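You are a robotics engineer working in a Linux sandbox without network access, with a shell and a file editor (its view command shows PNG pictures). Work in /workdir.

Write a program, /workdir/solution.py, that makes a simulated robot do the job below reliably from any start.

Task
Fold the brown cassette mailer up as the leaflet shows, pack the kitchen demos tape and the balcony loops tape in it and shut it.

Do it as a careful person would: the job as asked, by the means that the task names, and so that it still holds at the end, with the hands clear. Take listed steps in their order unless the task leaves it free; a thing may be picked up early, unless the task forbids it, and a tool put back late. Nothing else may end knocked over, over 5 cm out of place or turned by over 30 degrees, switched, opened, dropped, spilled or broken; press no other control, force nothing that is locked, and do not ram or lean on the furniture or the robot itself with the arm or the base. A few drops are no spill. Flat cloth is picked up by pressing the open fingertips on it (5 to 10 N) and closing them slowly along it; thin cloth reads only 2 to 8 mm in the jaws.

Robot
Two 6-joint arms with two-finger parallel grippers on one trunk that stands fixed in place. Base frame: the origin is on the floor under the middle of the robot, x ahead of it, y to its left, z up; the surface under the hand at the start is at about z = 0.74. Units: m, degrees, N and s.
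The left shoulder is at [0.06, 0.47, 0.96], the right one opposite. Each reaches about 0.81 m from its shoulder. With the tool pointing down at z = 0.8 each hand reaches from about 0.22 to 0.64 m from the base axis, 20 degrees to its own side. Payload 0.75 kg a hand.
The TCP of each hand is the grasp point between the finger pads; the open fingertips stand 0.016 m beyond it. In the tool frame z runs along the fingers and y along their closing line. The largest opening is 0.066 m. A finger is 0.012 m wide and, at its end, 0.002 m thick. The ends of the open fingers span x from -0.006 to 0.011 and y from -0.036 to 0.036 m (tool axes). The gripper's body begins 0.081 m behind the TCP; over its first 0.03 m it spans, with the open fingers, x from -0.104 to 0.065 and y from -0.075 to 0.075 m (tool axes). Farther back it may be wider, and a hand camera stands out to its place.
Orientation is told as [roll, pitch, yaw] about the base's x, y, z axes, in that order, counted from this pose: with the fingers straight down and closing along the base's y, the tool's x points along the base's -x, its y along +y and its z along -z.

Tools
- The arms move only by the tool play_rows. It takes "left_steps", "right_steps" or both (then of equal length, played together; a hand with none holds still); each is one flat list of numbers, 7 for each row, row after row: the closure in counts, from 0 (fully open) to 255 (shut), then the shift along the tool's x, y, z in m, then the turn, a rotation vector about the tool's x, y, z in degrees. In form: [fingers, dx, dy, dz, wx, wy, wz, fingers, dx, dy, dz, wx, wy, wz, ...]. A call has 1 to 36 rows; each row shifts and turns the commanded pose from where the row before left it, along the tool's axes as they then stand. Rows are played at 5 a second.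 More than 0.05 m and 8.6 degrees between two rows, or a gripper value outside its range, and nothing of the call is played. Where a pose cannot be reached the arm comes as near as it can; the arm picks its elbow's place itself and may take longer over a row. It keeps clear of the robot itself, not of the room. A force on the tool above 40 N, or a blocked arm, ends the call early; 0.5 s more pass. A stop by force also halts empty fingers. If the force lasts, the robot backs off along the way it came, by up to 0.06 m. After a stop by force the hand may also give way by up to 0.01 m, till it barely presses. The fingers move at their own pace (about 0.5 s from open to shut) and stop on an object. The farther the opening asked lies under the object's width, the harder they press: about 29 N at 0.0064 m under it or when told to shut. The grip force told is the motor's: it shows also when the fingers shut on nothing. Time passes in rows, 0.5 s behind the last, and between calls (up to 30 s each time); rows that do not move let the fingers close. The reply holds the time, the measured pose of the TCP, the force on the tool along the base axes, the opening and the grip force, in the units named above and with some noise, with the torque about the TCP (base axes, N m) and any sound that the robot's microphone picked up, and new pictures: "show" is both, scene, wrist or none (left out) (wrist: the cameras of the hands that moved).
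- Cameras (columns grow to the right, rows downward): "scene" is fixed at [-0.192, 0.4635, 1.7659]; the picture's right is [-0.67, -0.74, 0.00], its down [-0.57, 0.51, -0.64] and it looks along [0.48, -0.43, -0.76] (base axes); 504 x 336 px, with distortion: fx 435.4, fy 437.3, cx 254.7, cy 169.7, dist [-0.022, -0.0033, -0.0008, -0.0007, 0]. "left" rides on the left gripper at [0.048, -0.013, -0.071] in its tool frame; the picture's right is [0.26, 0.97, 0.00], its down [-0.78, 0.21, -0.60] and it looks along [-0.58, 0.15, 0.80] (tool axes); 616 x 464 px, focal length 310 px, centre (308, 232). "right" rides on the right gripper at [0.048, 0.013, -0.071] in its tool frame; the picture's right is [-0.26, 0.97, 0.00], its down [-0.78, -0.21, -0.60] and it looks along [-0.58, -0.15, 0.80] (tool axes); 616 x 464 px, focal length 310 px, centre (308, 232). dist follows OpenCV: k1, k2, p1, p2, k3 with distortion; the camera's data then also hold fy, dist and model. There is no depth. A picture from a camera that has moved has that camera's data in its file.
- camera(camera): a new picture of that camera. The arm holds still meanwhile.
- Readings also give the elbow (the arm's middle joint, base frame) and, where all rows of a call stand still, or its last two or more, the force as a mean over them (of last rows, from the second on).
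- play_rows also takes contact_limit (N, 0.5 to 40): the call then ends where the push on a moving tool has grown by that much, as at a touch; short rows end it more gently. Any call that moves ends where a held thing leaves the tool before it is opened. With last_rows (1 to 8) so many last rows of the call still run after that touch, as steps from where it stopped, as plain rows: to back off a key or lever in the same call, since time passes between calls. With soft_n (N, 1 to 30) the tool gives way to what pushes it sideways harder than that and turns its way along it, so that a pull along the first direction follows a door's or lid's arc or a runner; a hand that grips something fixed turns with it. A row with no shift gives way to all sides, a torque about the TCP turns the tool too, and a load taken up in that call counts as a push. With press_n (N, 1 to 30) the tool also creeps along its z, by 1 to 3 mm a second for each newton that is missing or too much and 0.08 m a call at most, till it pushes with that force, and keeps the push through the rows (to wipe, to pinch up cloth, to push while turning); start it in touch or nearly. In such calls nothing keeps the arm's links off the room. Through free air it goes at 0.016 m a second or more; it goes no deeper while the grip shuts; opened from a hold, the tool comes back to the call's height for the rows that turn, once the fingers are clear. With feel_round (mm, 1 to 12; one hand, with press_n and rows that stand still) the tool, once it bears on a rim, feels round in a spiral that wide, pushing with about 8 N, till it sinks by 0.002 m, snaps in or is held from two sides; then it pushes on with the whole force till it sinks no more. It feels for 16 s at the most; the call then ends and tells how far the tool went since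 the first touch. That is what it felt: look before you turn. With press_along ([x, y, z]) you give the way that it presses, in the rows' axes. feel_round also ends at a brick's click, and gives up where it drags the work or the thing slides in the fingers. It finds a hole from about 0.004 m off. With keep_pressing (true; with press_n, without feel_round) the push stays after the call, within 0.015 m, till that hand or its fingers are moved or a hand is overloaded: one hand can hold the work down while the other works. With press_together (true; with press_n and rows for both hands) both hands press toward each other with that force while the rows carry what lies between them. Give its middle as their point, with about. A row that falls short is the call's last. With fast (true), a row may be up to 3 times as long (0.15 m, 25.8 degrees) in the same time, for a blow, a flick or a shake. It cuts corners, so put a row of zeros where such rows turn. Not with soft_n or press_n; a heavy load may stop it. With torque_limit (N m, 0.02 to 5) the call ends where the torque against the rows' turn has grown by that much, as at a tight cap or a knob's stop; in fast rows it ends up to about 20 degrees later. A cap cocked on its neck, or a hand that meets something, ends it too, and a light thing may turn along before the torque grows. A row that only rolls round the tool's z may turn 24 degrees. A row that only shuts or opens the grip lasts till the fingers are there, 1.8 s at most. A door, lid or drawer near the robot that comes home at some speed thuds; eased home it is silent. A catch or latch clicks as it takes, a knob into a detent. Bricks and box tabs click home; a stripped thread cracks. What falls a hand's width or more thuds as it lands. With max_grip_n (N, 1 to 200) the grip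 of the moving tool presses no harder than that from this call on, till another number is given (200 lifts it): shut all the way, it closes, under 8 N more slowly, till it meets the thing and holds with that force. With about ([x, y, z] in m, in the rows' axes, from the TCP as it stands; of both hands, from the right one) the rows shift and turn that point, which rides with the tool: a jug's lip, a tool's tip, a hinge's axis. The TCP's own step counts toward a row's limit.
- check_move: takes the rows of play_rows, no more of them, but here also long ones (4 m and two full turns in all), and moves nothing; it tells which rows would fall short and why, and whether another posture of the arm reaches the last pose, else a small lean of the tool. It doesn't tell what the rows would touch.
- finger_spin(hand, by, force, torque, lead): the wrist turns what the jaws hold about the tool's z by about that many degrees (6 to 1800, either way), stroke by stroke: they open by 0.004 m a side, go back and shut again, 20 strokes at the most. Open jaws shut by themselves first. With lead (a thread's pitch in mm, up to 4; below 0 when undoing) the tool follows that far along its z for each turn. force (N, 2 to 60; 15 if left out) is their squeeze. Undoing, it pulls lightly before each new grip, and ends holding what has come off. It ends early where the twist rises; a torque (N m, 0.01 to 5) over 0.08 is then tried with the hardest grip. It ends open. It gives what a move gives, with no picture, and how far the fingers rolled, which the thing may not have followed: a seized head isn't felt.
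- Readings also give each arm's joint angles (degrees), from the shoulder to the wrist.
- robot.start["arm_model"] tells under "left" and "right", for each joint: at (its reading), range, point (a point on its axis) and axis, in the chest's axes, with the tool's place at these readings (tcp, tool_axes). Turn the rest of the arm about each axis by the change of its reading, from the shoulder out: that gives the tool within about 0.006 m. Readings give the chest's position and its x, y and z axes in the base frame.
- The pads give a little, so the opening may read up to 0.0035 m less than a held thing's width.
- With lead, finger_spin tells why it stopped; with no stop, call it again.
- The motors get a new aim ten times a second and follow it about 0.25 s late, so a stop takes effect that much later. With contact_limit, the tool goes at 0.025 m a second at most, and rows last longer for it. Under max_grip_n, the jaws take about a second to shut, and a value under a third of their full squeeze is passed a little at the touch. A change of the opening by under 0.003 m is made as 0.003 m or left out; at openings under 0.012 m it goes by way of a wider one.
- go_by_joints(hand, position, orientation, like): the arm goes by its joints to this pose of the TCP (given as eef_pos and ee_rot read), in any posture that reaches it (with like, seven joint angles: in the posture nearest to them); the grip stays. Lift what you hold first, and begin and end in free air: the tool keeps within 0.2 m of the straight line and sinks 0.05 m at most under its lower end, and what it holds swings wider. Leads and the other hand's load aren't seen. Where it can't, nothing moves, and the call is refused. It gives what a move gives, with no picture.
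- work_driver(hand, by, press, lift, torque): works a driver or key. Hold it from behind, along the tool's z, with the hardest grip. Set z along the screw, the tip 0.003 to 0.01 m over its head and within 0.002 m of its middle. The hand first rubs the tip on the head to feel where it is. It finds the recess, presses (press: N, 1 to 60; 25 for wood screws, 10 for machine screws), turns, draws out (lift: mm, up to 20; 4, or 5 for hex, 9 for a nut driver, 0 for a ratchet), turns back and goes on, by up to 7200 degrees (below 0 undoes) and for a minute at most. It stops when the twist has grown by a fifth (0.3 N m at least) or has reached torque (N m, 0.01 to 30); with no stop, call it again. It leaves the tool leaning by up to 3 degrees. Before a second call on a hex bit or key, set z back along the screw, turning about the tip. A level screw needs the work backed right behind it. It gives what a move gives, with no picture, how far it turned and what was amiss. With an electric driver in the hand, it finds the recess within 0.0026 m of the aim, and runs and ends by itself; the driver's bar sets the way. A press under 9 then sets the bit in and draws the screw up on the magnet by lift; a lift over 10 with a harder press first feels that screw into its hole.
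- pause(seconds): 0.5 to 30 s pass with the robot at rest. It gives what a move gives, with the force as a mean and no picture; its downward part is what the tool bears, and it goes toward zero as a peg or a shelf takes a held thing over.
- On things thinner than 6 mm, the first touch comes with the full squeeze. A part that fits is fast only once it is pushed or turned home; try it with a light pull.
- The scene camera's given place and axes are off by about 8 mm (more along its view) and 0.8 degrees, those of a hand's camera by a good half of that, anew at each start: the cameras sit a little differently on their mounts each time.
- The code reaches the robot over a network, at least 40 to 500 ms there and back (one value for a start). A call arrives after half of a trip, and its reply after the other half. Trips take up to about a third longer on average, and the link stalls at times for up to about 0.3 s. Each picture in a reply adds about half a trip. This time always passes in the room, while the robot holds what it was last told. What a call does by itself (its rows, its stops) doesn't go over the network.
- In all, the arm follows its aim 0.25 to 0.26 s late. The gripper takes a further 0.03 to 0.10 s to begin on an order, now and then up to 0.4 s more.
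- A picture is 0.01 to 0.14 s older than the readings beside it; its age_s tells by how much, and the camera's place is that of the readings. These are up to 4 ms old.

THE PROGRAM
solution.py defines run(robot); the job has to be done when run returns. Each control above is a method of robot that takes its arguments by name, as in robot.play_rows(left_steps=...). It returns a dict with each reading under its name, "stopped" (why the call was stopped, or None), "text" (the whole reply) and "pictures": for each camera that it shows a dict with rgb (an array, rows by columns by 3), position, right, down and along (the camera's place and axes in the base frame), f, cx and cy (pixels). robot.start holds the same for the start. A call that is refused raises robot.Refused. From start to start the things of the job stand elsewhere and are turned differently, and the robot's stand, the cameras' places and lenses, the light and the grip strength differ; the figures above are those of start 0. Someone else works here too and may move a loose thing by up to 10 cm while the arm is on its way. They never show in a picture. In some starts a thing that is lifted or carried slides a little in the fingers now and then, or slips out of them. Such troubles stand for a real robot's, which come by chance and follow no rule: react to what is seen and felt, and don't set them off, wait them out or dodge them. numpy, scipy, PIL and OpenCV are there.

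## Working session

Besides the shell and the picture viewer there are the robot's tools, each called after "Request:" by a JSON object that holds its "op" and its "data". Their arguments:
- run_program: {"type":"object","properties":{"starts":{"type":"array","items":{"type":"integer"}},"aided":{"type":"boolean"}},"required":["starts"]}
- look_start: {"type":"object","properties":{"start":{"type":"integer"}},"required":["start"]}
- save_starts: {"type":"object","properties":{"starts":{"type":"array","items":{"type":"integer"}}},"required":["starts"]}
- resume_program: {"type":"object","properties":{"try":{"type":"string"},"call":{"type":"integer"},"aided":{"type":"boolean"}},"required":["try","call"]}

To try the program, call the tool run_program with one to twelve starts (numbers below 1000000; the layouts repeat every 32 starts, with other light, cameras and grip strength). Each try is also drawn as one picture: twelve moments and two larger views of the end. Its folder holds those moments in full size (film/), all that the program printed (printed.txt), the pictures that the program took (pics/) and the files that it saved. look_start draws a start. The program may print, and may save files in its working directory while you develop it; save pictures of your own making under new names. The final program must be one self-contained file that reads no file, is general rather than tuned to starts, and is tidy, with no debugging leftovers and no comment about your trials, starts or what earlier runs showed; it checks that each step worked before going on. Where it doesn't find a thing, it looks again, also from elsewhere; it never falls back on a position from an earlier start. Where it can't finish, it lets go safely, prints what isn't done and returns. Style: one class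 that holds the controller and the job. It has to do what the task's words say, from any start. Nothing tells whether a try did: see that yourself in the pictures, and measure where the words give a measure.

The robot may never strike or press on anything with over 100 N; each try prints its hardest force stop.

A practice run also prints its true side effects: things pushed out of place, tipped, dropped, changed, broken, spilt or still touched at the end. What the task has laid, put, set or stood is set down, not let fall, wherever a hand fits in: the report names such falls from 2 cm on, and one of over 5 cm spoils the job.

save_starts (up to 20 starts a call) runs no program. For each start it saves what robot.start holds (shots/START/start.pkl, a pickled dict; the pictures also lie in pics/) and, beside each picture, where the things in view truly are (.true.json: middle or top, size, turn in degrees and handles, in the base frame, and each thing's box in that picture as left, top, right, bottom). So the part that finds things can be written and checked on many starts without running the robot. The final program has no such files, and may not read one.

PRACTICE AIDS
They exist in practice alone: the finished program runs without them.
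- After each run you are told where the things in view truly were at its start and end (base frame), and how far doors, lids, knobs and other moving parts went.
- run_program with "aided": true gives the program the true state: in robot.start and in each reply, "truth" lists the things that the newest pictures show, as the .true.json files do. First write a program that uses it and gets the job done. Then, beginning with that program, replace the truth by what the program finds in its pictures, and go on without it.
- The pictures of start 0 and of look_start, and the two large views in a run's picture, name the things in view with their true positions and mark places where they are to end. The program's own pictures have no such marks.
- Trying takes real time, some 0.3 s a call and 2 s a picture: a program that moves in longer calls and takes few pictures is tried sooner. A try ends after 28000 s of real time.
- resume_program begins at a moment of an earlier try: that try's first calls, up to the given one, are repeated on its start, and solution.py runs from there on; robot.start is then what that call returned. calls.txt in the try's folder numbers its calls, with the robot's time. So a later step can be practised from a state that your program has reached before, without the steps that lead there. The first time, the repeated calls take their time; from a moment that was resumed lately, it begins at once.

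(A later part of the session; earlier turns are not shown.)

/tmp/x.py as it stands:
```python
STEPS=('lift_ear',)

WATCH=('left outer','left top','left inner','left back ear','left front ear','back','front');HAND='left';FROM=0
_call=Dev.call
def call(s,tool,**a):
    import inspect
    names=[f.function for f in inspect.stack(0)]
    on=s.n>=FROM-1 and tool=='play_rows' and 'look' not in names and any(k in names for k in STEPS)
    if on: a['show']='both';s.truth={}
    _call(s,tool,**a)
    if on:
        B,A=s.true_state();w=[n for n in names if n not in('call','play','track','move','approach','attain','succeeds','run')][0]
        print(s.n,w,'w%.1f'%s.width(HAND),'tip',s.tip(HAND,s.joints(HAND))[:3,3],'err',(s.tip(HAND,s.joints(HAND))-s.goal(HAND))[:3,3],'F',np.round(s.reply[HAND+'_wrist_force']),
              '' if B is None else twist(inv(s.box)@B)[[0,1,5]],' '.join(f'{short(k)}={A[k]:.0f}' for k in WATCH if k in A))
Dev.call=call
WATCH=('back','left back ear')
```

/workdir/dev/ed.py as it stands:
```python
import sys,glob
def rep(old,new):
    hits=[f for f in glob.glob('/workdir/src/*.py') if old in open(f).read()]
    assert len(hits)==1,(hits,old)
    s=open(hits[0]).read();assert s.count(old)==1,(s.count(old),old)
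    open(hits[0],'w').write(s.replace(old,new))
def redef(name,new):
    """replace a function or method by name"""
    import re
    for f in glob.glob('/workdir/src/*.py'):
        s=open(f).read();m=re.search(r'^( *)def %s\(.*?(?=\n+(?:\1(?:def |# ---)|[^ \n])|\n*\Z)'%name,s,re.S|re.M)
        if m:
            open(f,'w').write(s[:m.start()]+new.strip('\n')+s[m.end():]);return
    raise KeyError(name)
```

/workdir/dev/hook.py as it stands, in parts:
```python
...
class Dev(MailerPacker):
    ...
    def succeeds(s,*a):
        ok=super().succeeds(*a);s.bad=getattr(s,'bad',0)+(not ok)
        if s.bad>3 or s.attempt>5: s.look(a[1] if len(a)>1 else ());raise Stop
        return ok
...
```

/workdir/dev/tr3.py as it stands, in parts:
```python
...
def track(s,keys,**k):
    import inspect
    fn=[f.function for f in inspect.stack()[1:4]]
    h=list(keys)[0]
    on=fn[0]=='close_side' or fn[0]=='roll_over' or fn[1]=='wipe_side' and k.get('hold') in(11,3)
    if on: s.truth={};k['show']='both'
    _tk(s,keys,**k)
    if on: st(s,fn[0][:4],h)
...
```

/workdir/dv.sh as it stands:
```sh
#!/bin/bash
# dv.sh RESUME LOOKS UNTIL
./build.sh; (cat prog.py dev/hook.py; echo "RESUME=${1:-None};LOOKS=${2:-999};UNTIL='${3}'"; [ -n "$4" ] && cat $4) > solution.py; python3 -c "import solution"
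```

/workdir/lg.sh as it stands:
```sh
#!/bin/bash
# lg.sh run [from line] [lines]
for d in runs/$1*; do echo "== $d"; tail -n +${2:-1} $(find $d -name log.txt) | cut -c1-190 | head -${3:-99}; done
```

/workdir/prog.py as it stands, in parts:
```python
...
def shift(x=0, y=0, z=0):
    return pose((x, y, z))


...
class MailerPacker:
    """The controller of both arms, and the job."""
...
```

```bash
cd /workdir; cat src/a_geo.py; cat build.sh; awk 'length>120{print FILENAME": "FNR": "length}' prog.py
```

```text
"""Fold the cassette mailer, pack both tapes in it and shut it.

Lengths are in mm and angles in degrees; joint vectors are in radians. Unless it says otherwise, a hand's
pose is that of the point between its fingertips, in the mailer's frame: origin under the middle of the base,
x toward the lid, y to the left, z up.
"""
import re
from contextlib import suppress
from functools import partial
from types import SimpleNamespace

import cv2
import numpy as np
from numpy.linalg import inv, norm
from scipy.ndimage import gaussian_filter, map_coordinates
from scipy.optimize import least_squares
from scipy.spatial.transform import Rotation

SIGN = {"left": 1, "right": -1}
OTHER = {"left": "right", "right": "left"}
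TABLE = 740
OPEN = 66


# ---------------------------------------------------------------- poses

def sin(angle):
    return np.sin(np.radians(angle))


def cos(angle):
    return np.cos(np.radians(angle))


def pose(point, axes=np.eye(3)):
    T = np.eye(4)
    T[:3, :3], T[:3, 3] = axes, point[:3]
    return T


def shift(x=0, y=0, z=0):
    return pose((x, y, z))


def turn(x=0, y=0, z=0, about=(0, 0, 0)):
    """Rotation by a rotation vector about a point."""
    R = cv2.Rodrigues(np.radians([x, y, z], dtype=float))[0]
    return pose(about - R @ about, R)


def from_twist(v):
    return shift(*v[:3]) @ turn(*v[3:])


def twist(T):
    return np.r_[T[:3, 3], Rotation.from_matrix(T[:3, :3]).as_rotvec(degrees=True)]


def between(A, B, t):
    return A @ from_twist(t * twist(inv(A) @ B))


def steps_between(A, B, length, angle):
    """How many steps of at most this length and angle lead from A to B."""
    v = twist(inv(A) @ B)
    return int(max(norm(v[:3]) / length, norm(v[3:]) / angle)) + 1


def up(T, distance):
    return shift(z=distance) @ T


def back(T, distance):
    return T @ shift(z=-distance)


def place(x, y, yaw):
    """A pose on the table, in the robot's frame."""
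    return shift(x, y, TABLE) @ turn(z=yaw)


def yaw_of(T):
    return np.degrees(np.arctan2(T[1, 0], T[0, 0]))


DOWN = np.diag([-1., 1, -1, 1])


def aim(h, point, yaw=0, fore=0, out=0):
    """Hand h at a point, leaning toward the robot by fore and to its own side by out; yaw is mirrored too."""
    s = SIGN[h]
    return pose(point) @ turn(-s * out, -fore) @ turn(z=s * yaw) @ DOWN


def by_finger(T, opening, finger):
    """The hand's pose when the tip of one finger (+1 or -1 along the tool's y) is at T."""
    return T @ shift(y=-finger * (opening / 2 + 1))


# ---------------------------------------------------------------- arms

TIP = shift(3.6, 0, 16)
JOINT_POINTS = np.array([[60, 470, 912], [60, 470, 960], [119.6, 470, 1260], [119.6, 470, 1460],
                         [119.6, 470, 1560], [119.6, 470, 1664.7], [119.6, 470, 1759.8]])
JOINT_RANGE = np.radians([[-175, 175], [-104, 70], [2, 178], [-175, 175], [-105, 126], [-175, 175]])
LINK_MASSES = (.7, .7, .9)
# How far each joint trails its command, in degrees: for each N m of the arm's weight, through friction, and
# for each N m of an outer load.
SAG = np.array([0, .16, .07, .5, .1, 0])
FRICTION = np.array([.14, .6, .4, .08, .22, .2])
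FRICTION_PER_WEIGHT = np.array([0, .04, 0, 0, 0, 0])
GIVE = np.array([.43, .2, .2, .6, .3, 1])


def linkage(h, q):
    """Points and axes of the joints, and the TCP's pose, in the robot's frame."""
    s = SIGN[h]
    T, points, axes = np.eye(4), [], []
    for point, axis, angle in zip(JOINT_POINTS * [1, s, 1], [(0, 0, -s), (0, 1, 0), (0, 1, 0), (0, 0, -s),
                                                             (0, 1, 0), (0, 0, -s)], np.degrees(q)):
        T = T @ turn(*np.multiply(axis, angle), about=point)
        points.append(T[:3, :3] @ point + T[:3, 3])
        axes.append(T[:3, :3] @ axis)
    return np.array(points), np.array(axes), T @ pose(JOINT_POINTS[6] * [1, s, 1])


def forward(h, q):
    return linkage(h, q)[2]


def wrap(angle):
    return (angle + np.pi) % (2 * np.pi) - np.pi


def inverse(h, T, near=None, flipped=False):
    """Joints for a TCP pose: those nearest to near, else those with the wrist bent the given way."""
    s = SIGN[h]
    wrist = T[:3, 3] - 199.8 * T[:3, 2] - JOINT_POINTS[1] * [1, s, 1]
    upper, fore, crank = np.hypot(59.6, 300), 300, np.arctan2(59.6, 300)
    c = (wrist @ wrist - upper ** 2 - fore ** 2) / (2 * upper * fore)
    if abs(c) > 1:
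        raise Setback(f"the {h} hand does not reach")
    azimuth, elbow = np.arctan2(wrist[1], wrist[0]), np.arccos(c)
    pitch = np.arctan2(norm(wrist[:2]), wrist[2]) - np.arctan2(fore * np.sin(elbow), upper + fore * c)
    M = (turn(z=np.degrees(azimuth)) @ turn(y=np.degrees(pitch + elbow)))[:3, :3].T @ T[:3, :3]
    both = [np.array([-s * azimuth, pitch - crank, elbow + crank, -s * np.arctan2(k * M[1, 2], k * M[0, 2]),
                      k * np.arctan2(norm(M[:2, 2]), M[2, 2]), -s * np.arctan2(k * M[2, 1], -k * M[2, 0])])
            for k in (1, -1)]
    if near is None:
        return both[flipped]
    return min((near + wrap(q - near) for q in both), key=lambda q: abs(q - near).sum())


def in_range(q, margin=0):
    return (abs(q - JOINT_RANGE.mean(1)) <= np.ptp(JOINT_RANGE, axis=1) / 2 - np.radians(margin)).all()


def lead(h, q, way, wrench):
    """What to add to the joints so that they get to q, moving this way and exerting this wrench."""
    points, axes, T = linkage(h, q)
    centres = (points[2], points[4], back(T, 100)[:3, 3])
    weight = sum(mass * (np.cross(centre - points, [0, 0, -9.8]) * axes).sum(1) * (np.arange(6) <= joint)
                 for mass, centre, joint in zip(LINK_MASSES, centres, (1, 2, 5))) / 1000
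    load = (np.cross(axes, T[:3, 3] - points) @ wrench[:3] + axes @ wrench[3:]) / 1000
    loaded = np.ones(6)
    loaded[1:3] = .3 + .7 * np.clip(abs(1 - load[1:3] / weight[1:3]), 0, 1)
    return np.radians(-SAG * weight + loaded * way * (FRICTION + FRICTION_PER_WEIGHT * abs(weight)) + GIVE * load)


# ---------------------------------------------------------------- the mailer

CARD = 3


def blank():
    """Each panel of the flat blank: its parent, a point on its crease, the crease's axis and its outline."""
    round_end = [(212, 67.5), (244, 67), (254, 64), (260.5, 56.7), (263.3, 47)]
    panels = {
        "base": (None, (0, 0), (0, 0), [(-52.5, -83.3), (52.5, -83.3), (52.5, 83.3), (-52.5, 83.3)]),
        "front": ("base", (-52.5, 0), (0, 1), [(-52.5, 80), (-110, 80), (-110, -80), (-52.5, -80)]),
        "back": ("base", (52.5, 0), (0, -1), [(52.5, -80), (110.5, -80), (110.5, 80), (52.5, 80)]),
        "lid": ("back", (110.5, 0), (0, -1), [(110.5, -72), (212, -72), (212, 72), (110.5, 72)]),
        "flap": ("lid", (212, 0), (0, -1), [(x, -y) for x, y in round_end] + round_end[::-1])}
    ear = [(55.5, 80), (108.5, 80), (106.5, 103), (92.5, 126.8), (58.5, 126.8), (55.5, 122)]
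    wing = [(112.5, 72), (204, 72), (188.3, 120), (157, 120), (139.3, 109.8), (125.3, 97.5), (115.5, 84)]
    for h, s in SIGN.items():
        for name, parent, crease, outline in (
                ("front ear", "front", 80, [(-x, y) for x, y in ear]),
                ("back ear", "back", 80, ear),
                ("outer", "base", 83.3, [(-54, 83.3), (54, 83.3), (54, 141.2), (-54, 141.2)]),
                ("top", f"{h} outer", 141.2, [(-49.5, 141.2), (49.5, 141.2), (49.5, 148.1), (-49.5, 148.1)]),
                ("inner", f"{h} top", 148.1, [(-49.5, 148.1), (49.5, 148.1), (47, 203), (-47, 203)]),
                ("wing", "lid", 72, wing)):
            panels[f"{h} {name}"] = (parent, (0, s * crease), (s, 0), [(x, s * y) for x, y in outline])
    return panels


PANELS = blank()
SIDE_PARTS = ("outer", "top", "inner")
# The angles that a side's three creases take on as it is pushed up and rolled over.
ROLLING = np.array([[0, 0, 0], [30, 7, 6], [55, 11, 9], [78, 18, 13], [90, 32, 16], [90, 68, 22], [90, 85, 32],
                    [90, 90, 48], [90, 90, 70], [90, 90, 90]])
# The angles at which a side comes to rest: flat, lifted, raised, sprung back from rolling, and locked.
SIDE_STATES = [(0, 0, 0), (10, 1, 0), (30, 6, 2), (51, 30, 2), (51, 30, 30), (51, 47, 35), (46, 41, 70), (90, 90, 90)]
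WALLS_UP = {"front": 90, "back": 90}


def folded(angles):
    """Where each panel lies at these crease angles, as a move from its place in the flat blank."""
    frames = {"base": np.eye(4)}
    for name, (parent, point, axis, _) in PANELS.items():
        if parent:
            angle = angles.get(name, 0)
            frames[name] = frames[parent]
            if angle:
                frames[name] = frames[name] @ turn(axis[0] * angle, axis[1] * angle, about=(*point, CARD / 2))
    return frames


def spot(panel, angles, x, y, z=0):
    """Where a point of the flat blank lies at these angles; z = 0 is the panel's outer face."""
    return (folded(angles)[panel] @ [x, y, z, 1])[:3]


def clamp(panel, angles, x, y, heading, face):
    """A grip on both faces of a panel, the fingers pointing along heading in the flat blank."""
    along, closing = np.array([cos(heading), sin(heading), 0]), np.array([0, 0, face])
    return folded(angles)[panel] @ pose((x, y, CARD / 2), np.c_[np.cross(closing, along), closing, along])


def side_angles(h, total):
    return {f"{h} {part}": np.interp(total, ROLLING.sum(1), ROLLING[:, i]) for i, part in enumerate(SIDE_PARTS)}


def states(name):
    """The angles that a crease may have come to; an outer wall's crease stands for its whole side."""
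    if "outer" in name:
        return [{name.replace("outer", part): a for part, a in zip(SIDE_PARTS, state)} for state in SIDE_STATES]
    return [{name: angle} for angle in ([*range(-12, 77, 4), 90] if name == "lid" else range(0, 121, 4))]


def rim_samples(spacing=4):
    """Points all round each panel: the panel's number, the point on both faces, and the rim's direction."""
    owner, points, directions = [], [], []
    for number, (*_, outline) in enumerate(PANELS.values()):
        for a, b in zip(np.array(outline), np.roll(outline, 1, 0)):
            count = max(1, int(norm(b - a) / spacing))
            for t in (np.arange(count) + .5) / count:
                owner.append(number)
                points.append([[*(a + t * (b - a)), z, 1] for z in (0, CARD)])
                directions.append([*(b - a) / norm(b - a), 0, 0])
    return np.array(owner), np.array(points), np.array(directions)


RIM_OWNER, RIM_POINTS, RIM_DIRECTIONS = rim_samples()
PRISMS = [np.array([(x, y, z, 1) for x, y in outline for z in (0, CARD)]) for *_, outline in PANELS.values()]


def solids(box, angles):
    return [prism @ (box @ frame).T for prism, frame in zip(PRISMS, folded(angles).values())]


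TAPE = np.array([109, 17, 70])
TAPES = {"kitchen demos tape": "orange", "balcony loops tape": "blue"}


# ---------------------------------------------------------------- pictures

def project(view, points):
    """Pixels of points given in the camera's frame."""
    return view.focal * points[..., :2] / np.maximum(points[..., 2:3], 1) + view.centre


def read_colours(view, rgb):
    """Take the light's cast from the grey table, and mark card, tapes and the dark robot in the picture."""
    rgb = gaussian_filter(rgb.astype(np.float32), (.8, .8, 0)) + 1
    red, yellow = np.log(rgb[..., 0] / rgb[..., 1]), np.log(rgb[..., 1] / rgb[..., 2])
    bright = rgb.max(-1)
    grey = (bright > 60) & (abs(red) < .12) & (abs(yellow) < .22)
    cast = np.median(red[grey]), np.median(yellow[grey])
    red, yellow = red - cast[0], yellow - cast[1]
    view.light = np.median(bright[grey])
    view.grey = rgb.mean(-1)
    view.warmth = (rgb[..., 0] - np.exp(sum(cast)) * rgb[..., 2]) / view.light
    dark = (bright < .36 * view.light) & (abs(red + yellow) < .35) | (bright < .15 * view.light)
    view.dark = cv2.dilate(dark.astype(np.uint8), np.ones((5, 5)))
    marks = {"card": (red > .1) & (yellow > .17), "blue": (red < -.14) & (yellow < -.2),
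             "orange": (red > .5) & (yellow > .4) & (bright * (1 - np.exp(-red)) > .22 * view.light)}
    tapes = cv2.morphologyEx(np.uint8((marks["blue"] | marks["orange"]) & ~dark), cv2.MORPH_OPEN, np.ones((5, 5)))
    unknown = {"card": dark | (cv2.dilate(tapes, np.ones((23, 23))) > 0), "blue": dark, "orange": dark}
    view.marks = {name: cv2.resize(np.float32(np.where(unknown[name], 0, 2 * mark - 1)), None, fx=.5, fy=.5,
                                   interpolation=cv2.INTER_AREA) for name, mark in marks.items()}


def silhouette(view, camera, bodies, shape, scale=1):
    """The mask of convex bodies as a camera at this pose sees them."""
    mask, T = np.zeros(shape, np.uint8), inv(camera).T
    for body in bodies:
        corners = np.clip(project(view, body @ T) * scale - .5, -2000, 2000)
        cv2.fillConvexPoly(mask, cv2.convexHull(np.round(16 * corners).astype(np.int32)), 1, shift=4)
    return mask


def overlap(views, colour, bodies):
    """Pixels of this colour less pixels of other colours under the bodies' silhouette."""
    return sum(cv2.sumElems(view.marks[colour] * silhouette(view, view.camera, bodies, view.marks[colour].shape, .5))[0]
               for view in views)


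def climb(score, x, steps, rounds=4):
    """Pattern search for the highest score, halving the steps in each round."""
    x, steps = np.array(x, float), np.diag(steps).astype(float)
    best = score(x)
    for _ in range(rounds):
        improved = True
        while improved:
            improved = False
            for step in (*steps, *-steps):
                value = score(x + step)
                if value > best:
                    x, best, improved = x + step, value, True
        steps /= 2
    return x, best


def sample(image, pixels):
    return map_coordinates(image, [pixels[..., 1] - .5, pixels[..., 0] - .5], order=1, mode="nearest")


def inside(image, pixels, margin):
    return ((pixels > margin) & (pixels < np.array(image.shape[::-1]) - margin)).all(-1)


def colour_patch(views, colour, plane, half, size):
    """The patch of a colour that is most nearly of this size, if it lies in a plane, up to half from its origin.

    Returns its pose in the plane, with x along it, and how far its length and width are off.
    """
    x, y = np.meshgrid(np.arange(-half[0], half[0] + 1), np.arange(-half[1], half[1] + 1))
    points, mask = np.stack([x, y, 0 * x, 1 + 0 * x], -1) @ plane.T, np.zeros(x.shape, np.uint8)
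    for view in views:
        pixels = project(view, points @ inv(view.camera).T) / 2
        mask |= inside(view.marks[colour], pixels, 0) & (sample(view.marks[colour], pixels) > 0)
    mask = cv2.morphologyEx(np.pad(mask, 9), cv2.MORPH_CLOSE, np.ones((9, 9)))
    patches = [(np.eye(4), -np.array(size))]
    for contour in cv2.findContours(mask, cv2.RETR_EXTERNAL, cv2.CHAIN_APPROX_NONE)[0]:
        centre, (a, b), angle = cv2.minAreaRect(contour)
        if cv2.contourArea(contour) > .5 * a * b:
            yaw = (angle + 90 * (b > a) + 90) % 180 - 90
            patches.append((shift(*np.array(centre) - half - 9) @ turn(z=yaw), np.array([max(a, b), min(a, b)]) - size))
    return min(patches, key=lambda patch: abs(patch[1]) @ [1, .3])


def image_normals(view, points, directions):
    along = project(view, points + .1 * directions) - project(view, points)
    return along[:, ::-1] * [-1, 1] / (norm(along, axis=1)[:, None] + 1e-9)


def steepest_fall(image, pixels, normals, reach):
    """Where the image falls most along each normal, and by how much."""
    offsets = np.arange(-reach - 2.5, reach + 2.6, .5)
    profile = sample(image, pixels[:, None] + offsets[:, None] * normals[:, None])
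    fall = profile[:, :-4] - profile[:, 4:]
    rows, peak = np.arange(len(fall))[:, None], fall[:, 3:-3].argmax(1)[:, None] + 3 + np.arange(-3, 4)
    weights = np.maximum(fall[rows, peak], 0) ** 2 + 1e-12
    offset = (offsets[2:-2][peak] * weights).sum(1) / weights.sum(1)
    return pixels + offset[:, None] * normals, fall[rows, peak][:, 3]


def card_edges(view, camera, box, angles, reach):
    """Pair the points of the mailer's silhouette with the card's edges near them in the picture."""
    mask = silhouette(view, camera, solids(box, angles), view.warmth.shape)
    frames = (inv(camera) @ box @ np.array(list(folded(angles).values())))[RIM_OWNER]
    points = np.einsum("nij,nfj->nfi", frames, RIM_POINTS)
    normals = image_normals(view, points[:, 0], np.einsum("nij,nj->ni", frames, RIM_DIRECTIONS))
    index, normals = np.tile(np.arange(len(points)), 2), np.r_[normals, -normals]
    both = project(view, points)[index]
    face = np.einsum("nfi,ni->nf", both, normals).argmax(1)
    pixels = both[np.arange(len(face)), face]
    keep = inside(mask, pixels, reach + 3) & (points[index, 0, 2] > 30)
    for distance in (2.5, 6):
        keep &= sample(mask, pixels + distance * normals) == 0
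    keep &= sample(view.dark, pixels + 2 * normals) == 0
    index, face, pixels, normals = index[keep], face[keep], pixels[keep], normals[keep]
    targets, fall = steepest_fall(view.warmth, pixels, normals, reach)
    found = (fall > .05) & (sample(view.dark, targets + 2 * normals) == 0)
    return SimpleNamespace(owner=RIM_OWNER[index[found]], points=RIM_POINTS[index, face][found],
                           targets=targets[found], normals=normals[found], sought=len(index))


def fit_outline(views, box, angles, box_slack, camera_slack, angle_slack, reaches):
    """Adjust the box's place, the cameras and the named angles until the silhouettes lie on the card's edges."""
    slack = np.r_[box_slack, np.tile(camera_slack, len(views)), list(angle_slack.values())]

    def state(x):
        x = x * slack
        cameras = [view.camera @ from_twist(x[3 + 6 * i:9 + 6 * i]) for i, view in enumerate(views)]
        bent = {name: angles[name] + d for name, d in zip(angle_slack, x[3 + 6 * len(views):])}
        return cameras, box @ shift(x[0], x[1]) @ turn(z=x[2]), {**angles, **bent}

    def misses(x):
        cameras, placed, bent = state(x)
        frames = placed @ np.array(list(folded(bent).values()))
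        return np.concatenate([
            ((project(view, np.einsum("nij,nj->ni", (inv(camera) @ frames)[e.owner], e.points)) - e.targets)
             * e.normals).sum(1) for view, camera, e in zip(views, cameras, edges)])

    def residuals(x):
        d = misses(x) / scale
        return np.r_[np.sign(d) * np.sqrt(np.log1p(d ** 2)), 2 * x]

    x = np.zeros(len(slack))
    for reach in reaches:
        cameras, placed, bent = state(x)
        edges, scale = [card_edges(*pair, placed, bent, reach) for pair in zip(views, cameras)], max(.8, reach / 4)
        result = least_squares(residuals, x, max_nfev=12, xtol=1e-3, ftol=1e-4)
        x = result.x
    hits = (abs(misses(x)) < 1.5).sum()
    cameras, placed, bent = state(x)
    return SimpleNamespace(cameras=cameras, box=placed, angles=bent, hits=hits,
                           quality=hits / max(sum(e.sought for e in edges), 60),
                           information=result.jac.T @ result.jac / np.outer(slack, slack))


def finger_rims(opening):
    """Points, directions and outward directions of the fingers' edges that a hand's camera sees (TCP frame)."""
    rims = []
    for k in (1, -1):
        for s in range(3, 44, 3):
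            rims.append([(-1.21 - .364 * s, k * (opening / 2 - .06 + .101 * s), 16 - s), (-.364, .101 * k, -1),
                         (-1, -k, 0)])
            if s < 32:
                rims.append([(8.48 + .203 * s, k * (opening / 2 + 2.11 + .43 * s), 16 - s), (.203, .43 * k, -1),
                             (1, k, 0)])
        rims += [[(x, k * opening / 2, 16), (1, 0, 0), (0, -k, 1)] for x in (0, 2, 4, 6)]
    return np.array(rims, float).transpose(1, 0, 2)


def fit_mount(views, mount):
    """Where a hand's camera sits on the hand, from the fingers' edges in its pictures."""
    slack = np.r_[[6] * 3, [.9] * 3]

    def seen(x, points):
        T = inv(mount) @ from_twist(x * slack)
        return points @ T[:3, :3].T + T[:3, 3]

    def residuals(x):
        return np.concatenate([((project(view, seen(x, points)) - targets) * normals).sum(1)
                               for view, points, targets, normals in edges] + [x])

    x = np.zeros(6)
    for reach in (22, 10, 4, 3):
        edges = []
        for view in views:
            points, directions, outward = finger_rims(view.opening)
            near = seen(x, points)
            pixels, normals = project(view, near), image_normals(view, near, seen(x, points + directions) - near)
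            normals *= np.sign(((project(view, seen(x, points + .1 * outward)) - pixels) * normals).sum(1))[:, None]
            rough, _ = steepest_fall(-np.minimum(view.grey, .65 * view.light), pixels, normals, reach)
            targets, rise = steepest_fall(-view.grey, rough, normals, 1)
            keep = (inside(view.grey, pixels, 5) & (rise > .1 * view.light)
                    & (sample(view.grey, targets - 3 * normals) < .45 * view.light))
            edges.append((view, points[keep], targets[keep], normals[keep]))
        x = least_squares(residuals, x, loss="cauchy", f_scale=max(.7, reach / 5)).x
    return inv(from_twist(x * slack)) @ mount


class Setback(Exception):
    """A step did not go as planned."""


#!/bin/bash
cat src/a_geo.py src/a_plan.py src/b_ctl.py src/c_job.py > prog.py
```

```bash
cd /workdir; cat dev/tr3.py; for s in 68 62 59; do echo == $s; awk '/squared/{p=1} p{print} /close_side calls/{if(p)exit}' runs/092_start$s/log.txt | cut -c1-200; done
```

```text
def st(s,tag,h):
    B,A=s.true_state();m=s.truth.get('brown cassette mailer')
    print(s.n,tag,'w%.1f g%.0f'%(s.width(h),s.reply[h+'_grasp_force']),'tip',s.tip(h,s.joints(h))[:3,3],'F',np.round(s.reply[h+'_wrist_force']),'' if B is None else 'dy %.0f z%.0f'%(twist(inv(s.B0)@B)[1],1000*m['centre'][2]-741),' '.join(f'{short(k)}={A[k]:.1f}' for k in (h+' outer',h+' top',h+' inner','back','front') if k in A))
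_tk=Dev.track
def track(s,keys,**k):
    import inspect
    fn=[f.function for f in inspect.stack()[1:4]]
    h=list(keys)[0]
    on=fn[0]=='close_side' or fn[0]=='roll_over' or fn[1]=='wipe_side' and k.get('hold') in(11,3)
    if on: s.truth={};k['show']='both'
    _tk(s,keys,**k)
    if on: st(s,fn[0][:4],h)
Dev.track=track
_ro=Dev.roll_over
def roll_over(s,h,*t):
    if t[0]>190:
        for part in (t[:-2],t[-2:]): _ro(s,h,*part)
    else: _ro(s,h,*t)
Dev.roll_over=roll_over
_lk=Dev.look
def look(s,c=()):
    if not hasattr(s,"B0"): s.B0=s.box
    try: _lk(s,c)
    finally:
        B=s.true_state()[0]
        if B is not None: s.B0=B
Dev.look=look
== 68
  squared fr=86 ba=92 lbe=82 lfe=88
269 roll w60.5 g0 tip [ -7.1 -65.6  65.1] F [-3. -8.  4.] dy 11 z0 ro=79.3 rt=73.0 ri=13.3 ba=92.3
270 roll w49.0 g0 tip [ -4.4 -60.2  38.9] F [-4. -9.  5.] dy 11 z0 ro=82.5 rt=69.5 ri=55.0 ba=91.7 fr=86.3
271 roll w40.9 g1 tip [ -6.2 -62.1  25.9] F [-3. -7.  6.] dy 11 z0 ro=86.1 rt=50.8 ri=92.7 ba=91.6 fr=86.3
  272 STOP stopped in row 7 (right hand): the held thing left the tool; the commanded pose 
273 clos w25.9 g1 tip [ -6.3 -71.6   5.3] F [-3. -6.  1.] dy 6 z1 ro=88.9 rt=62.5 ri=102.8 ba=91.4 fr=86.3
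274 clos w8.8 g11 tip [ -5.4 -81.1   6.1] F [-5. -8. -0.] dy 1 z2 ro=90.0 rt=68.9 ri=111.2 ba=90.7 fr=86.3
277 move w12.6 g15 tip [ -4.2 -81.1  38.2] F [ 5.  8. -5.] dy -2 z20 ro=89.8 rt=68.7 ri=108.9 ba=90.4 fr=86.2
278 move w8.4 g16 tip [ -9.4 -93.4   2.4] F [-1.  4. 26.] dy -10 z0 ro=90.0 rt=72.5 ri=107.7 ba=89.9 fr=86.2
  held up -1.6283 move w10.5 g18 tip [ -5.5 -79.2  38.4] F [ 5. 10. -5.] dy 0 z14 ro=89.9 rt=69.2 ri=110.1 ba=89.2 fr=86.2
284 move w8.4 g23 tip [-10.7 -92.1  13.4] F [ 2. 13. 21.] dy -9 z1 ro=89.9 rt=72.0 ri=108.2 ba=89.3 fr=86.2
  held up 9.4289 move w10.1 g16 tip [ -5.6 -80.5  39.1] F [4. 7. 0.] dy -1 z13 ro=90.0 rt=68.5 ri=111.3 ba=89.0 fr=86.1
290 move w8.4 g21 tip [ -9.2 -95.2  15.9] F [ 6. 16. 17.] dy -12 z1 ro=89.9 rt=71.0 ri=109.1 ba=89.2 fr=86.1
  held up 11.9295 move w9.1 g20 tip [ -5.3 -78.1  39.4] F [0. 2. 1.] dy 2 z13 ro=90.0 rt=69.7 ri=110.4 ba=89.1 fr=86.1
296 move w8.4 g19 tip [-10.2 -89.1  10.7] F [ 0.  5. 23.] dy -6 z1 ro=89.8 rt=73.5 ri=106.7 ba=89.1 fr=86.1
  held up 6.7301 move w8.8 g20 tip [ -6.1 -76.8  41.8] F [2. 2. 1.] dy 5 z3 ro=89.9 rt=72.2 ri=108.0 ba=88.7 fr=86.1
  302 heard click, click
302 move w8.8 g21 tip [ -6.9 -84.   26.5] F [ 4. 14. 23.] dy 1 z8 ro=89.7 rt=80.6 ri=99.8 ba=88.7 fr=87.4
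  held up 22.5  close_side calls 37
== 62
  squared fr=87 ba=92 lbe=83 lfe=89
290 roll w60.3 g0 tip [ -3.9 -65.8  63.7] F [-2. -8.  4.] dy 9 z0 ro=80.1 rt=72.8 ri=13.5 ba=92.2
291 roll w49.0 g0 tip [ -1.4 -60.3  36.4] F [-3. -9.  4.] dy 9 z0 ro=83.1 rt=74.6 ri=48.8 ba=91.6 fr=86.5
292 roll w40.9 g1 tip [ -2.9 -64.6  21. ] F [-3. -8.  3.] dy 9 z0 ro=86.6 rt=57.4 ri=88.4 ba=91.6 fr=86.5
293 clos w26.9 g1 tip [ -6.5 -72.2   1.5] F [ 5. 11.  3.] dy 9 z0 ro=89.2 rt=59.6 ri=107.3 ba=91.5 fr=86.5
294 clos w8.2 g32 tip [ -5.4 -80.4   2.6] F [-1. -1.  0.] dy 4 z1 ro=90.3 rt=62.0 ri=117.7 ba=91.5 fr=86.5
297 move w11.4 g16 tip [ -5.3 -82.6  33.3] F [ 4.  8. -1.] dy -2 z15 ro=89.9 rt=67.4 ri=111.1 ba=91.3 fr=86.4
298 move w8.7 g16 tip [ -9.7 -91.7   1.4] F [-1.  3. 27.] dy -8 z0 ro=90.0 rt=71.6 ri=108.6 ba=91.3 fr=86.4
  held up -2.6303 move w11.0 g18 tip [ -4.2 -83.1  34.4] F [-0. -2. -7.] dy -3 z16 ro=89.9 rt=68.3 ri=110.6 ba=89.5 fr=84.8
304 move w8.5 g20 tip [-10.5 -95.2   6.1] F [ 4. 15. 19.] dy -10 z1 ro=89.9 rt=71.0 ri=109.1 ba=89.3 fr=84.8
  held up 2.1309 move w8.4 g20 tip [ -5.6 -81.4  34.8] F [2. 4. 1.] dy 2 z1 ro=90.0 rt=67.9 ri=112.0 fr=84.4
  310 heard click, click
310 move w8.8 g15 tip [ -6.1 -94.5  22.1] F [ 2. 10. 21.] dy -8 z7 ro=89.6 rt=81.7 ri=98.7 fr=86.8
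  held up 18.1  close_side calls 24
== 59
  squared fr=87 ba=93 lbe=81 lfe=89
297 roll w60.8 g1 tip [ -9.2 -64.   63.8] F [-4. -8.  4.] dy 25 z0 ro=90.4 rt=54.8 ri=7.9 ba=83.2 fr=86.9
298 roll w48.8 g1 tip [ -6.4 -59.   36.8] F [-4. -8.  4.] dy 24 z0 ro=90.1 rt=90.2 ri=45.3 ba=83.6 fr=87.2
299 roll w41.3 g1 tip [ -8.3 -63.5  20.8] F [-2. -5.  3.] dy 22 z0 ro=89.7 rt=91.1 ri=71.0 ba=83.8 fr=87.3
300 clos w25.7 g4 tip [ -8.8 -73.2   2.4] F [2. 5. 1.] dy 2 z0 ro=88.9 rt=90.8 ri=72.5 fr=87.8
301 clos w8.2 g23 tip [ -6.1 -83.    2.5] F [-3. -6.  0.] dy 0 z1 ro=90.0 rt=70.3 ri=109.8 fr=87.6
304 move w8.6 g24 tip [ -7.5 -80.   37.3] F [4. 9. 0.] dy 3 z2 ro=90.0 rt=68.8 ri=111.2 fr=87.5
305 move w9.0 g17 tip [ -8.2 -85.1  10.2] F [ 3. 10. 21.] dy -1 z3 ro=89.7 rt=79.2 ri=101.2 ba=82.2 fr=87.5
  held up 6.2  306 heard click, click
  close_side calls 12
```

```bash
cd /workdir; for s in 68 62 59 63 65 66 67; do echo == $s; grep -B1 -A5 -m1 squared runs/092_start$s/log.txt | grep -v STOP| cut -c1-150 | grep -v "squared"; done
```

```text
== 68
260 t848 box 342,125,-5 e[ 5.6 -1.8  0.2] q0.87 c1 fr=87/86 ba=62/62 lfe=81/88 lo=0/11 rfe=81/87 ro=51/51 rt=27/28 ri=2/1
269 roll w60.5 g0 tip [ -7.1 -65.6  65.1] F [-3. -8.  4.] dy 11 z0 ro=79.3 rt=73.0 ri=13.3 ba=92.3
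270 roll w49.0 g0 tip [ -4.4 -60.2  38.9] F [-4. -9.  5.] dy 11 z0 ro=82.5 rt=69.5 ri=55.0 ba=91.7 fr=86.3
271 roll w40.9 g1 tip [ -6.2 -62.1  25.9] F [-3. -7.  6.] dy 11 z0 ro=86.1 rt=50.8 ri=92.7 ba=91.6 fr=86.3
273 clos w25.9 g1 tip [ -6.3 -71.6   5.3] F [-3. -6.  1.] dy 6 z1 ro=88.9 rt=62.5 ri=102.8 ba=91.4 fr=86.3
== 62
279 t772 box 342,126,-5 e[-3.   0.5 -0.6] q0.88 c0 fr=87/87 ba=63/63 lfe=79/89 lo=0/10 rfe=78/87 ro=51/51 rt=27/28 ri=3/1
290 roll w60.3 g0 tip [ -3.9 -65.8  63.7] F [-2. -8.  4.] dy 9 z0 ro=80.1 rt=72.8 ri=13.5 ba=92.2
291 roll w49.0 g0 tip [ -1.4 -60.3  36.4] F [-3. -9.  4.] dy 9 z0 ro=83.1 rt=74.6 ri=48.8 ba=91.6 fr=86.5
292 roll w40.9 g1 tip [ -2.9 -64.6  21. ] F [-3. -8.  3.] dy 9 z0 ro=86.6 rt=57.4 ri=88.4 ba=91.6 fr=86.5
293 clos w26.9 g1 tip [ -6.5 -72.2   1.5] F [ 5. 11.  3.] dy 9 z0 ro=89.2 rt=59.6 ri=107.3 ba=91.5 fr=86.5
294 clos w8.2 g32 tip [ -5.4 -80.4   2.6] F [-1. -1.  0.] dy 4 z1 ro=90.3 rt=62.0 ri=117.7 ba=91.5 fr=86.5
== 59
287 t820 box 339,126,-4 e[ 8.8 -3.5  0.5] q0.88 c1 fr=87/87 ba=62/62 lfe=82/89 lo=0/10 rfe=81/86 ro=51/51 rt=27/28 ri=2/2
297 roll w60.8 g1 tip [ -9.2 -64.   63.8] F [-4. -8.  4.] dy 25 z0 ro=90.4 rt=54.8 ri=7.9 ba=83.2 fr=86.9
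298 roll w48.8 g1 tip [ -6.4 -59.   36.8] F [-4. -8.  4.] dy 24 z0 ro=90.1 rt=90.2 ri=45.3 ba=83.6 fr=87.2
299 roll w41.3 g1 tip [ -8.3 -63.5  20.8] F [-2. -5.  3.] dy 22 z0 ro=89.7 rt=91.1 ri=71.0 ba=83.8 fr=87.3
300 clos w25.7 g4 tip [ -8.8 -73.2   2.4] F [2. 5. 1.] dy 2 z0 ro=88.9 rt=90.8 ri=72.5 fr=87.8
301 clos w8.2 g23 tip [ -6.1 -83.    2.5] F [-3. -6.  0.] dy 0 z1 ro=90.0 rt=70.3 ri=109.8 fr=87.6
== 63
250 t763 box 339,125,-5 e[0.4 1.2 0.3] q0.86 c1 fr=86/86 ba=62/62 lfe=82/89 lo=0/10 ro=51/51 rt=27/27 ri=2/2
260 roll w60.6 g0 tip [ -6.  -66.5  65.2] F [-4. -7.  4.] dy 13 z0 ro=81.8 rt=69.4 ri=12.7 ba=92.1
261 roll w49.3 g0 tip [ -3.6 -60.3  37. ] F [-4. -9.  3.] dy 13 z0 ro=84.7 rt=78.6 ri=47.0 ba=91.5 fr=85.0
262 roll w40.0 g0 tip [ -5.  -65.7  21.1] F [-3. -8.  2.] dy 13 z0 ro=87.6 rt=68.5 ri=83.9 ba=91.5 fr=85.0
263 clos w26.6 g0 tip [ -7.9 -72.3   2.2] F [ 4. 11.  3.] dy 13 z0 ro=89.3 rt=72.7 ri=99.8 ba=91.5 fr=85.0
264 clos w8.4 g22 tip [ -5.4 -82.3   2.7] F [-3. -5.  0.] dy 2 z1 ro=90.0 rt=69.6 ri=110.5 ba=91.5 fr=85.0
== 65
262 t778 box 341,125,-4 e[ 4.  -3.7 -0.1] q0.88 c1 fr=87/87 ba=62/62 lfe=84/86 lo=0/11 rfe=79/86 ro=52/51 rt=27/28 ri=2/2
272 roll w60.8 g0 tip [ -6.  -64.4  65.6] F [-2. -5.  4.] dy 12 z0 ro=82.4 rt=68.1 ri=12.6 ba=92.0
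273 roll w49.1 g0 tip [ -3.5 -59.3  38.5] F [ -3. -10.   4.] dy 12 z0 ro=84.5 rt=81.9 ri=40.1 fr=86.2
274 roll w40.6 g1 tip [ -4.5 -64.3  22. ] F [-4. -9.  4.] dy 12 z0 ro=87.2 rt=70.2 ri=78.0 ba=91.5 fr=86.2
275 clos w27.7 g1 tip [ -7.9 -71.2   1.6] F [ 5. 12.  4.] dy 12 z0 ro=89.1 rt=74.2 ri=96.1 ba=91.5 fr=86.2
276 clos w8.2 g33 tip [ -6.7 -80.2   2.4] F [-0.  3.  1.] dy 4 z1 ro=90.0 rt=69.7 ri=110.4 fr=86.2
== 66
282 t800 box 341,125,-5 e[1.7 0.8 0.4] q0.89 c1 fr=87/87 ba=64/64 lfe=83/85 lo=0/10 rfe=80/88 ro=51/51 rt=27/28 ri=2/2
292 roll w60.7 g0 tip [ -8.  -65.1  64.1] F [-3. -7.  4.] dy 16 z0 ro=82.6 rt=69.4 ri=12.2 ba=92.0
293 roll w49.5 g0 tip [ -5.4 -60.4  38.5] F [-3. -9.  4.] dy 16 z0 ro=85.0 rt=82.3 ri=41.8 fr=86.4
294 roll w40.3 g0 tip [ -7.2 -65.5  19.6] F [-4. -8.  2.] dy 16 z0 ro=87.9 rt=74.1 ri=80.7 ba=91.4 fr=86.4
295 clos w26.7 g1 tip [ -9.4 -72.7   4.4] F [0. 5. 0.] dy 8 z2 ro=88.9 rt=74.5 ri=93.3 ba=91.4 fr=86.4
296 clos w8.3 g23 tip [ -6.7 -82.9   3.3] F [-0. -1.  1.] dy 2 z1 ro=90.0 rt=69.7 ri=110.4 fr=86.3
== 67
257 t796 box 337,125,-5 e[1.2 0.4 0.4] q0.89 c1 fr=87/86 ba=62/62 lfe=78/89 lo=0/10 ro=51/51 rt=28/27 ri=4/5
267 roll w62.9 g0 tip [ -7.5 -65.2  64.1] F [-2. -6.  4.] dy 16 z0 ro=90.4 rt=59.0 ri=13.1 ba=89.1 fr=84.7
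268 roll w49.1 g1 tip [ -4.2 -60.8  35.8] F [-2. -8.  3.] dy 16 z0 ro=89.3 rt=95.5 ri=33.1 ba=89.2 fr=84.8
269 roll w41.4 g1 tip [ -4.7 -64.7  20.7] F [-4. -9.  3.] dy 16 z0 ro=89.2 rt=95.2 ri=59.5 ba=89.2 fr=84.8
271 clos w26.6 g0 tip [ -6.1 -73.1   2.8] F [4. 9. 2.] dy 2 z0 ro=88.8 rt=87.3 ri=76.2 ba=89.1 fr=85.0
```

```bash
cd /workdir; cat > dev/ex_off.py <<'EOF'
_us=MailerPacker.under_side
def under_side(s,h,total,*a,**k):
    return shift(y=np.interp(total,OFFT,OFFY))@_us(s,h,total,*a,**k)
Dev.under_side=under_side
EOF
(echo "FIRST=4;OFFT=(95,138,180,207,238,270);OFFY=(0,8,12,8,0,0)"; cat dev/tr3.py dev/ex_off.py) >/tmp/x.py; ./dv.sh "('092_start68',260)" 1 "" /tmp/x.py
```

```text
(no output)
```

Request:
{"op": "resume_program", "data": {"try": "092_start68", "call": 260, "aided": true}}

```text
start 68: the program ran to its end; ended at 970 s after 41 calls; force stops 0; side effects: none; picture: runs/094_start68/film.png
truly, at the start (base frame, m): brown cassette mailer middle [0.324, 0.133, 0.741], turned -94.0 degrees; kitchen demos tape middle [0.417, -0.165, 0.784], turned -94.0 degrees; brown cassette mailer inside top [0.328, 0.133, 0.743], turned -94.0 degrees; balcony loops tape middle [0.412, -0.245, 0.784], turned -94.0 degrees; brown cassette mailer left back ear middle [0.412, 0.23, 0.741], turned to 0.0 degrees (shut 90.0, open 0.0); brown cassette mailer left lid wing middle [0.492, 0.214, 0.741], turned to 0.0 degrees (shut 90.0, open 0.0); brown cassette mailer back wall middle [0.406, 0.127, 0.741], turned to -0.0 degrees (shut 90.0, open 0.0); brown cassette mailer left outer wall middle [0.332, 0.245, 0.741], turned to -0.0 degrees (shut 90.0, open 0.0); brown cassette mailer lid middle [0.485, 0.121, 0.741], turned to -0.0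 degrees (shut 90.0, open 0.0); brown cassette mailer left wall top middle [0.335, 0.278, 0.741], turned to 0.0 degrees (shut 90.0, open 0.0); brown cassette mailer right inner wall middle [0.311, -0.043, 0.741], turned to 0.0 degrees (shut 90.0, open 0.0); brown cassette mailer left inner wall middle [0.337, 0.309, 0.741], turned to 0.0 degrees (shut 90.0, open 0.0); tape stand middle [0.415, -0.205, 0.753], turned -94.0 degrees; brown cassette mailer right wall top middle [0.313, -0.011, 0.741], turned to 0.0 degrees (shut 90.0, open 0.0); brown cassette mailer tuck flap middle [0.561, 0.115, 0.741], turned to -0.0 degrees (shut 90.0, open 0.0); brown cassette mailer right outer wall middle [0.316, 0.021, 0.741], turned to -0.0 degrees (shut 90.0, open 0.0)
truly, at the end (base frame, m): brown cassette mailer middle [0.343, 0.123, 0.742], turned -96.0 degrees; kitchen demos tape middle [0.417, -0.165, 0.784], turned -94.0 degrees; brown cassette mailer inside top [0.347, 0.123, 0.743], turned -96.0 degrees; balcony loops tape middle [0.412, -0.245, 0.784], turned -94.0 degrees; brown cassette mailer tuck flap middle [0.401, 0.117, 0.927], turned to -0.0 degrees (shut 90.0, open 0.0); brown cassette mailer right lid wing middle [0.39, 0.025, 0.851], turned to -1.2 degrees (shut 90.0, open 0.0); brown cassette mailer left lid wing middle [0.408, 0.21, 0.851], turned to 0.3 degrees (shut 90.0, open 0.0); brown cassette mailer lid middle [0.399, 0.117, 0.85], turned to -0.2 degrees (shut 90.0, open 0.0); brown cassette mailer right wall top middle [0.335, 0.043, 0.799], turned to 94.9 degrees (shut 90.0, open 0.0); brown cassette mailer right outer wall middle [0.335, 0.04, 0.771], turned to 89.6 degrees (shut 90.0, open 0.0); brown cassette mailer right inner wall middle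 [0.336, 0.046, 0.77], turned to 85.5 degrees (shut 90.0, open 0.0); brown cassette mailer left front ear middle [0.321, 0.206, 0.77], turned to 88.8 degrees (shut 90.0, open 0.0); brown cassette mailer right front ear middle [0.305, 0.046, 0.77], turned to 89.4 degrees (shut 90.0, open 0.0); brown cassette mailer right back ear middle [0.365, 0.04, 0.77], turned to 89.4 degrees (shut 90.0, open 0.0); brown cassette mailer left back ear middle [0.384, 0.208, 0.77], turned to 67.1 degrees (shut 90.0, open 0.0); brown cassette mailer left inner wall middle [0.361, 0.298, 0.755], turned to 0.5 degrees (shut 90.0, open 0.0)
truly, parts that move: brown cassette mailer left back ear turns from 90 (shut) to 0 (open) degrees: 0 at the start, -21.4 to 139.2 on the way, 67.1 at the end; brown cassette mailer left lid wing turns from 90 (shut) to 0 (open) degrees: 0 at the start, 0 to 0.4 on the way, 0.3 at the end; brown cassette mailer back wall turns from 90 (shut) to 0 (open) degrees: -0 at the start, -0 to 132.8 on the way, 88.5 at the end; brown cassette mailer left outer wall turns from 90 (shut) to 0 (open) degrees: -0 at the start, -0 to 24.7 on the way, 7.9 at the end; brown cassette mailer lid turns from 90 (shut) to 0 (open) degrees: -0 at the start, -3.4 to 0.2 on the way, -0.2 at the end; brown cassette mailer left wall top turns from 90 (shut) to 0 (open) degrees: 0 at the start, 0 to 7.6 on the way, 0.3 at the end; brown cassette mailer right inner wall turns from 90 (shut) to 0 (open) degrees: 0 at the start, 0 to 110.4 on the way, 85.5 at the end; brown cassette mailer left inner wall turns from 90 (shut) to 0 (open) degrees: 0 at the start, 0 to 1.4 on the way, 0.5 at the end
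0 setbacks; stopped by hook
```

```bash
cd /workdir; ./lg.sh 094
```

```text
== runs/094_start68
  squared fr=86 ba=92 lbe=83 lfe=88
269 roll w63.0 g0 tip [ -6.9 -53.5  63.1] F [-4. -9.  3.] dy 8 z0 ro=82.9 rt=73.6 ri=14.2 ba=92.0 fr=86.3
270 roll w49.7 g0 tip [ -5.2 -55.3  35.6] F [ -4. -10.   3.] dy 10 z0 ro=87.9 rt=92.6 ri=27.3 fr=86.3
271 roll w40.9 g1 tip [ -6.4 -63.6  21.6] F [-3. -9.  3.] dy 10 z0 ro=88.6 rt=97.7 ri=47.9 ba=91.4 fr=86.3
272 clos w28.0 g5 tip [ -8.6 -70.7   4.7] F [3. 7. 0.] dy 3 z0 ro=89.0 rt=97.7 ri=62.9 fr=86.3
273 clos w8.8 g13 tip [ -7.3 -81.5   4.3] F [-4. -6.  0.] dy 1 z1 ro=90.0 rt=69.9 ri=110.2 ba=91.5 fr=86.3
276 move w8.8 g17 tip [ -6.4 -81.1  36.8] F [ 1.  2. -0.] dy -1 z7 ro=90.0 rt=69.7 ri=110.4 fr=86.2
277 move w8.8 g16 tip [-10.  -85.9   7.6] F [ 2. 13. 20.] dy -3 z0 ro=89.9 rt=72.5 ri=107.7 ba=91.4 fr=86.2
  held up 3.6282 move w8.4 g23 tip [ -7.1 -79.2  36.8] F [1. 3. 1.] dy 3 z1 ro=89.8 rt=76.2 ri=104.1 fr=86.2
  283 heard click, click
283 move w8.4 g19 tip [ -9.5 -94.1  10.5] F [ 4. 12. 20.] dy -11 z3 ro=89.7 rt=81.4 ri=99.0 ba=89.6 fr=87.4
  held up 6.5  close_side calls 18
301 t970 box 348,120,-6 e[ 5.5 -2.   0.2] q0.83 c1 fr=89/88 ba=88/88 lfe=80/89 lbe=87/67 lo=0/8 ro=91/90 rt=90/95 ri=90/86
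stopped by hook
```

```bash
cd /workdir; python3 - <<'EOF'
import sys; sys.path.insert(0,'dev')
from ed import rep, redef
rep('''        self.track({h: [(self.under_side(h, total, w), w) for total, w in zip(totals, openings)]},
                   step=5, angle=4, hold=1)''','''        inward = np.interp(totals, (95, 138, 180, 207, 238), (0, 8, 12, 8, 0)) * (h == "right")
        self.track({h: [(shift(y=y) @ self.under_side(h, total, w), w)
                        for total, w, y in zip(totals, openings, inward)]}, step=5, angle=4, hold=1)''')
rep('((18, 10), (20, 18), (16, 24), (21, 12), (14, 18)):','2 * [(18, 10), (20, 18), (16, 24), (21, 12)]:')
rep('TRIES = 10','TRIES = 14')
EOF
sed -i 's/s.attempt>5/s.attempt>9/' dev/hook.py; grep -n "2 \* \[(18" src/c_job.py; (echo "FIRST=4"; cat dev/tr3.py) >/tmp/x.py; ./dv.sh "('092_start62',279)" 1 "" /tmp/x.py
```

```text
285:        for squeeze, pull in 2 * [(18, 10), (20, 18), (16, 24), (21, 12)]:
```

Request:
{"op": "resume_program", "data": {"try": "092_start62", "call": 279, "aided": true}}

```text
start 62: the program ran to its end; ended at 877 s after 43 calls; force stops 0; side effects: none; picture: runs/095_start62/film.png
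truly, at the start (base frame, m): brown cassette mailer middle [0.362, 0.094, 0.741], turned -112.0 degrees; kitchen demos tape middle [0.4, -0.224, 0.784], turned -77.0 degrees; brown cassette mailer inside top [0.366, 0.093, 0.743], turned -112.0 degrees; balcony loops tape middle [0.419, -0.302, 0.784], turned -77.0 degrees; brown cassette mailer front wall middle [0.287, 0.125, 0.741], turned to 0.0 degrees (shut 90.0, open 0.0); brown cassette mailer left front ear middle [0.327, 0.22, 0.741], turned to -0.0 degrees (shut 90.0, open 0.0); brown cassette mailer left outer wall middle [0.405, 0.199, 0.741], turned to -0.0 degrees (shut 90.0, open 0.0); brown cassette mailer back wall middle [0.438, 0.064, 0.741], turned to -0.0 degrees (shut 90.0, open 0.0); brown cassette mailer right front ear middle [0.249, 0.03, 0.741], turned to -0.0 degrees (shut 90.0, open 0.0); brown cassette mailer right outer wall middle [0.32, -0.01, 0.741], turned to -0.0 degrees (shut 90.0, open 0.0); brown cassette mailer left wall top middle [0.417, 0.229, 0.741], turned to 0.0 degrees (shut 90.0, open 0.0); brown cassette mailer left back ear middle [0.475, 0.159, 0.741], turned to 0.0 degrees (shut 90.0, open 0.0); brown cassette mailer right wall top middle [0.307, -0.04, 0.741], turned to 0.0 degrees (shut 90.0, open 0.0); brown cassette mailer right back ear middle [0.397, -0.031, 0.741], turned to 0.0 degrees (shut 90.0, open 0.0); brown cassette mailer left inner wall middle [0.429, 0.258, 0.741], turned to 0.0 degrees (shut 90.0, open 0.0); brown cassette mailer right inner wall middle [0.295, -0.069, 0.741], turned to 0.0 degrees (shut 90.0, open 0.0)
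truly, at the end (base frame, m): brown cassette mailer middle [0.352, 0.126, 0.741], turned -95.0 degrees; kitchen demos tape middle [0.4, -0.224, 0.784], turned -77.0 degrees; brown cassette mailer inside top [0.356, 0.126, 0.743], turned -95.0 degrees; balcony loops tape middle [0.419, -0.302, 0.784], turned -77.0 degrees; brown cassette mailer tuck flap middle [0.407, 0.122, 0.927], turned to -0.0 degrees (shut 90.0, open 0.0); brown cassette mailer right lid wing middle [0.398, 0.029, 0.851], turned to -1.3 degrees (shut 90.0, open 0.0); brown cassette mailer left lid wing middle [0.413, 0.214, 0.851], turned to 0.3 degrees (shut 90.0, open 0.0); brown cassette mailer lid middle [0.406, 0.122, 0.85], turned to -0.5 degrees (shut 90.0, open 0.0); brown cassette mailer right wall top middle [0.345, 0.046, 0.799], turned to 91.7 degrees (shut 90.0, open 0.0); brown cassette mailer right outer wall middle [0.345, 0.043, 0.771], turned to 89.5 degrees (shut 90.0, open 0.0); brown cassette mailer right inner wall middle [0.346, 0.05, 0.771], turned to 87.6 degrees (shut 90.0, open 0.0); brown cassette mailer left front ear middle [0.328, 0.209, 0.77], turned to 89.0 degrees (shut 90.0, open 0.0); brown cassette mailer right front ear middle [0.315, 0.049, 0.77], turned to 89.4 degrees (shut 90.0, open 0.0); brown cassette mailer left back ear middle [0.391, 0.212, 0.769], turned to 68.3 degrees (shut 90.0, open 0.0); brown cassette mailer left inner wall middle [0.366, 0.301, 0.754], turned to 0.6 degrees (shut 90.0, open 0.0); brown cassette mailer left wall top middle [0.364, 0.27, 0.749], turned to 0.5 degrees (shut 90.0, open 0.0)
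truly, parts that move: brown cassette mailer front wall turns from 90 (shut) to 0 (open) degrees: 0 at the start, -0.3 to 144.6 on the way, 88.3 at the end; brown cassette mailer left front ear turns from 90 (shut) to 0 (open) degrees: -0 at the start, -27.2 to 148.6 on the way, 89 at the end; brown cassette mailer left outer wall turns from 90 (shut) to 0 (open) degrees: -0 at the start, -0 to 24.1 on the way, 7.4 at the end; brown cassette mailer back wall turns from 90 (shut) to 0 (open) degrees: -0 at the start, -0.1 to 133.2 on the way, 89.6 at the end; brown cassette mailer right front ear turns from 90 (shut) to 0 (open) degrees: -0 at the start, -22.8 to 145.4 on the way, 89.4 at the end; brown cassette mailer right outer wall turns from 90 (shut) to 0 (open) degrees: -0 at the start, -0 to 90.5 on the way, 89.5 at the end; brown cassette mailer left wall top turns from 90 (shut) to 0 (open) degrees: 0 at the start, 0 to 8.5 on the way, 0.5 at the end; brown cassette mailer left back ear turns from 90 (shut) to 0 (open) degrees: 0 at the start, -21.2 to 138.8 on the way, 68.3 at the end
0 setbacks; stopped by hook
```

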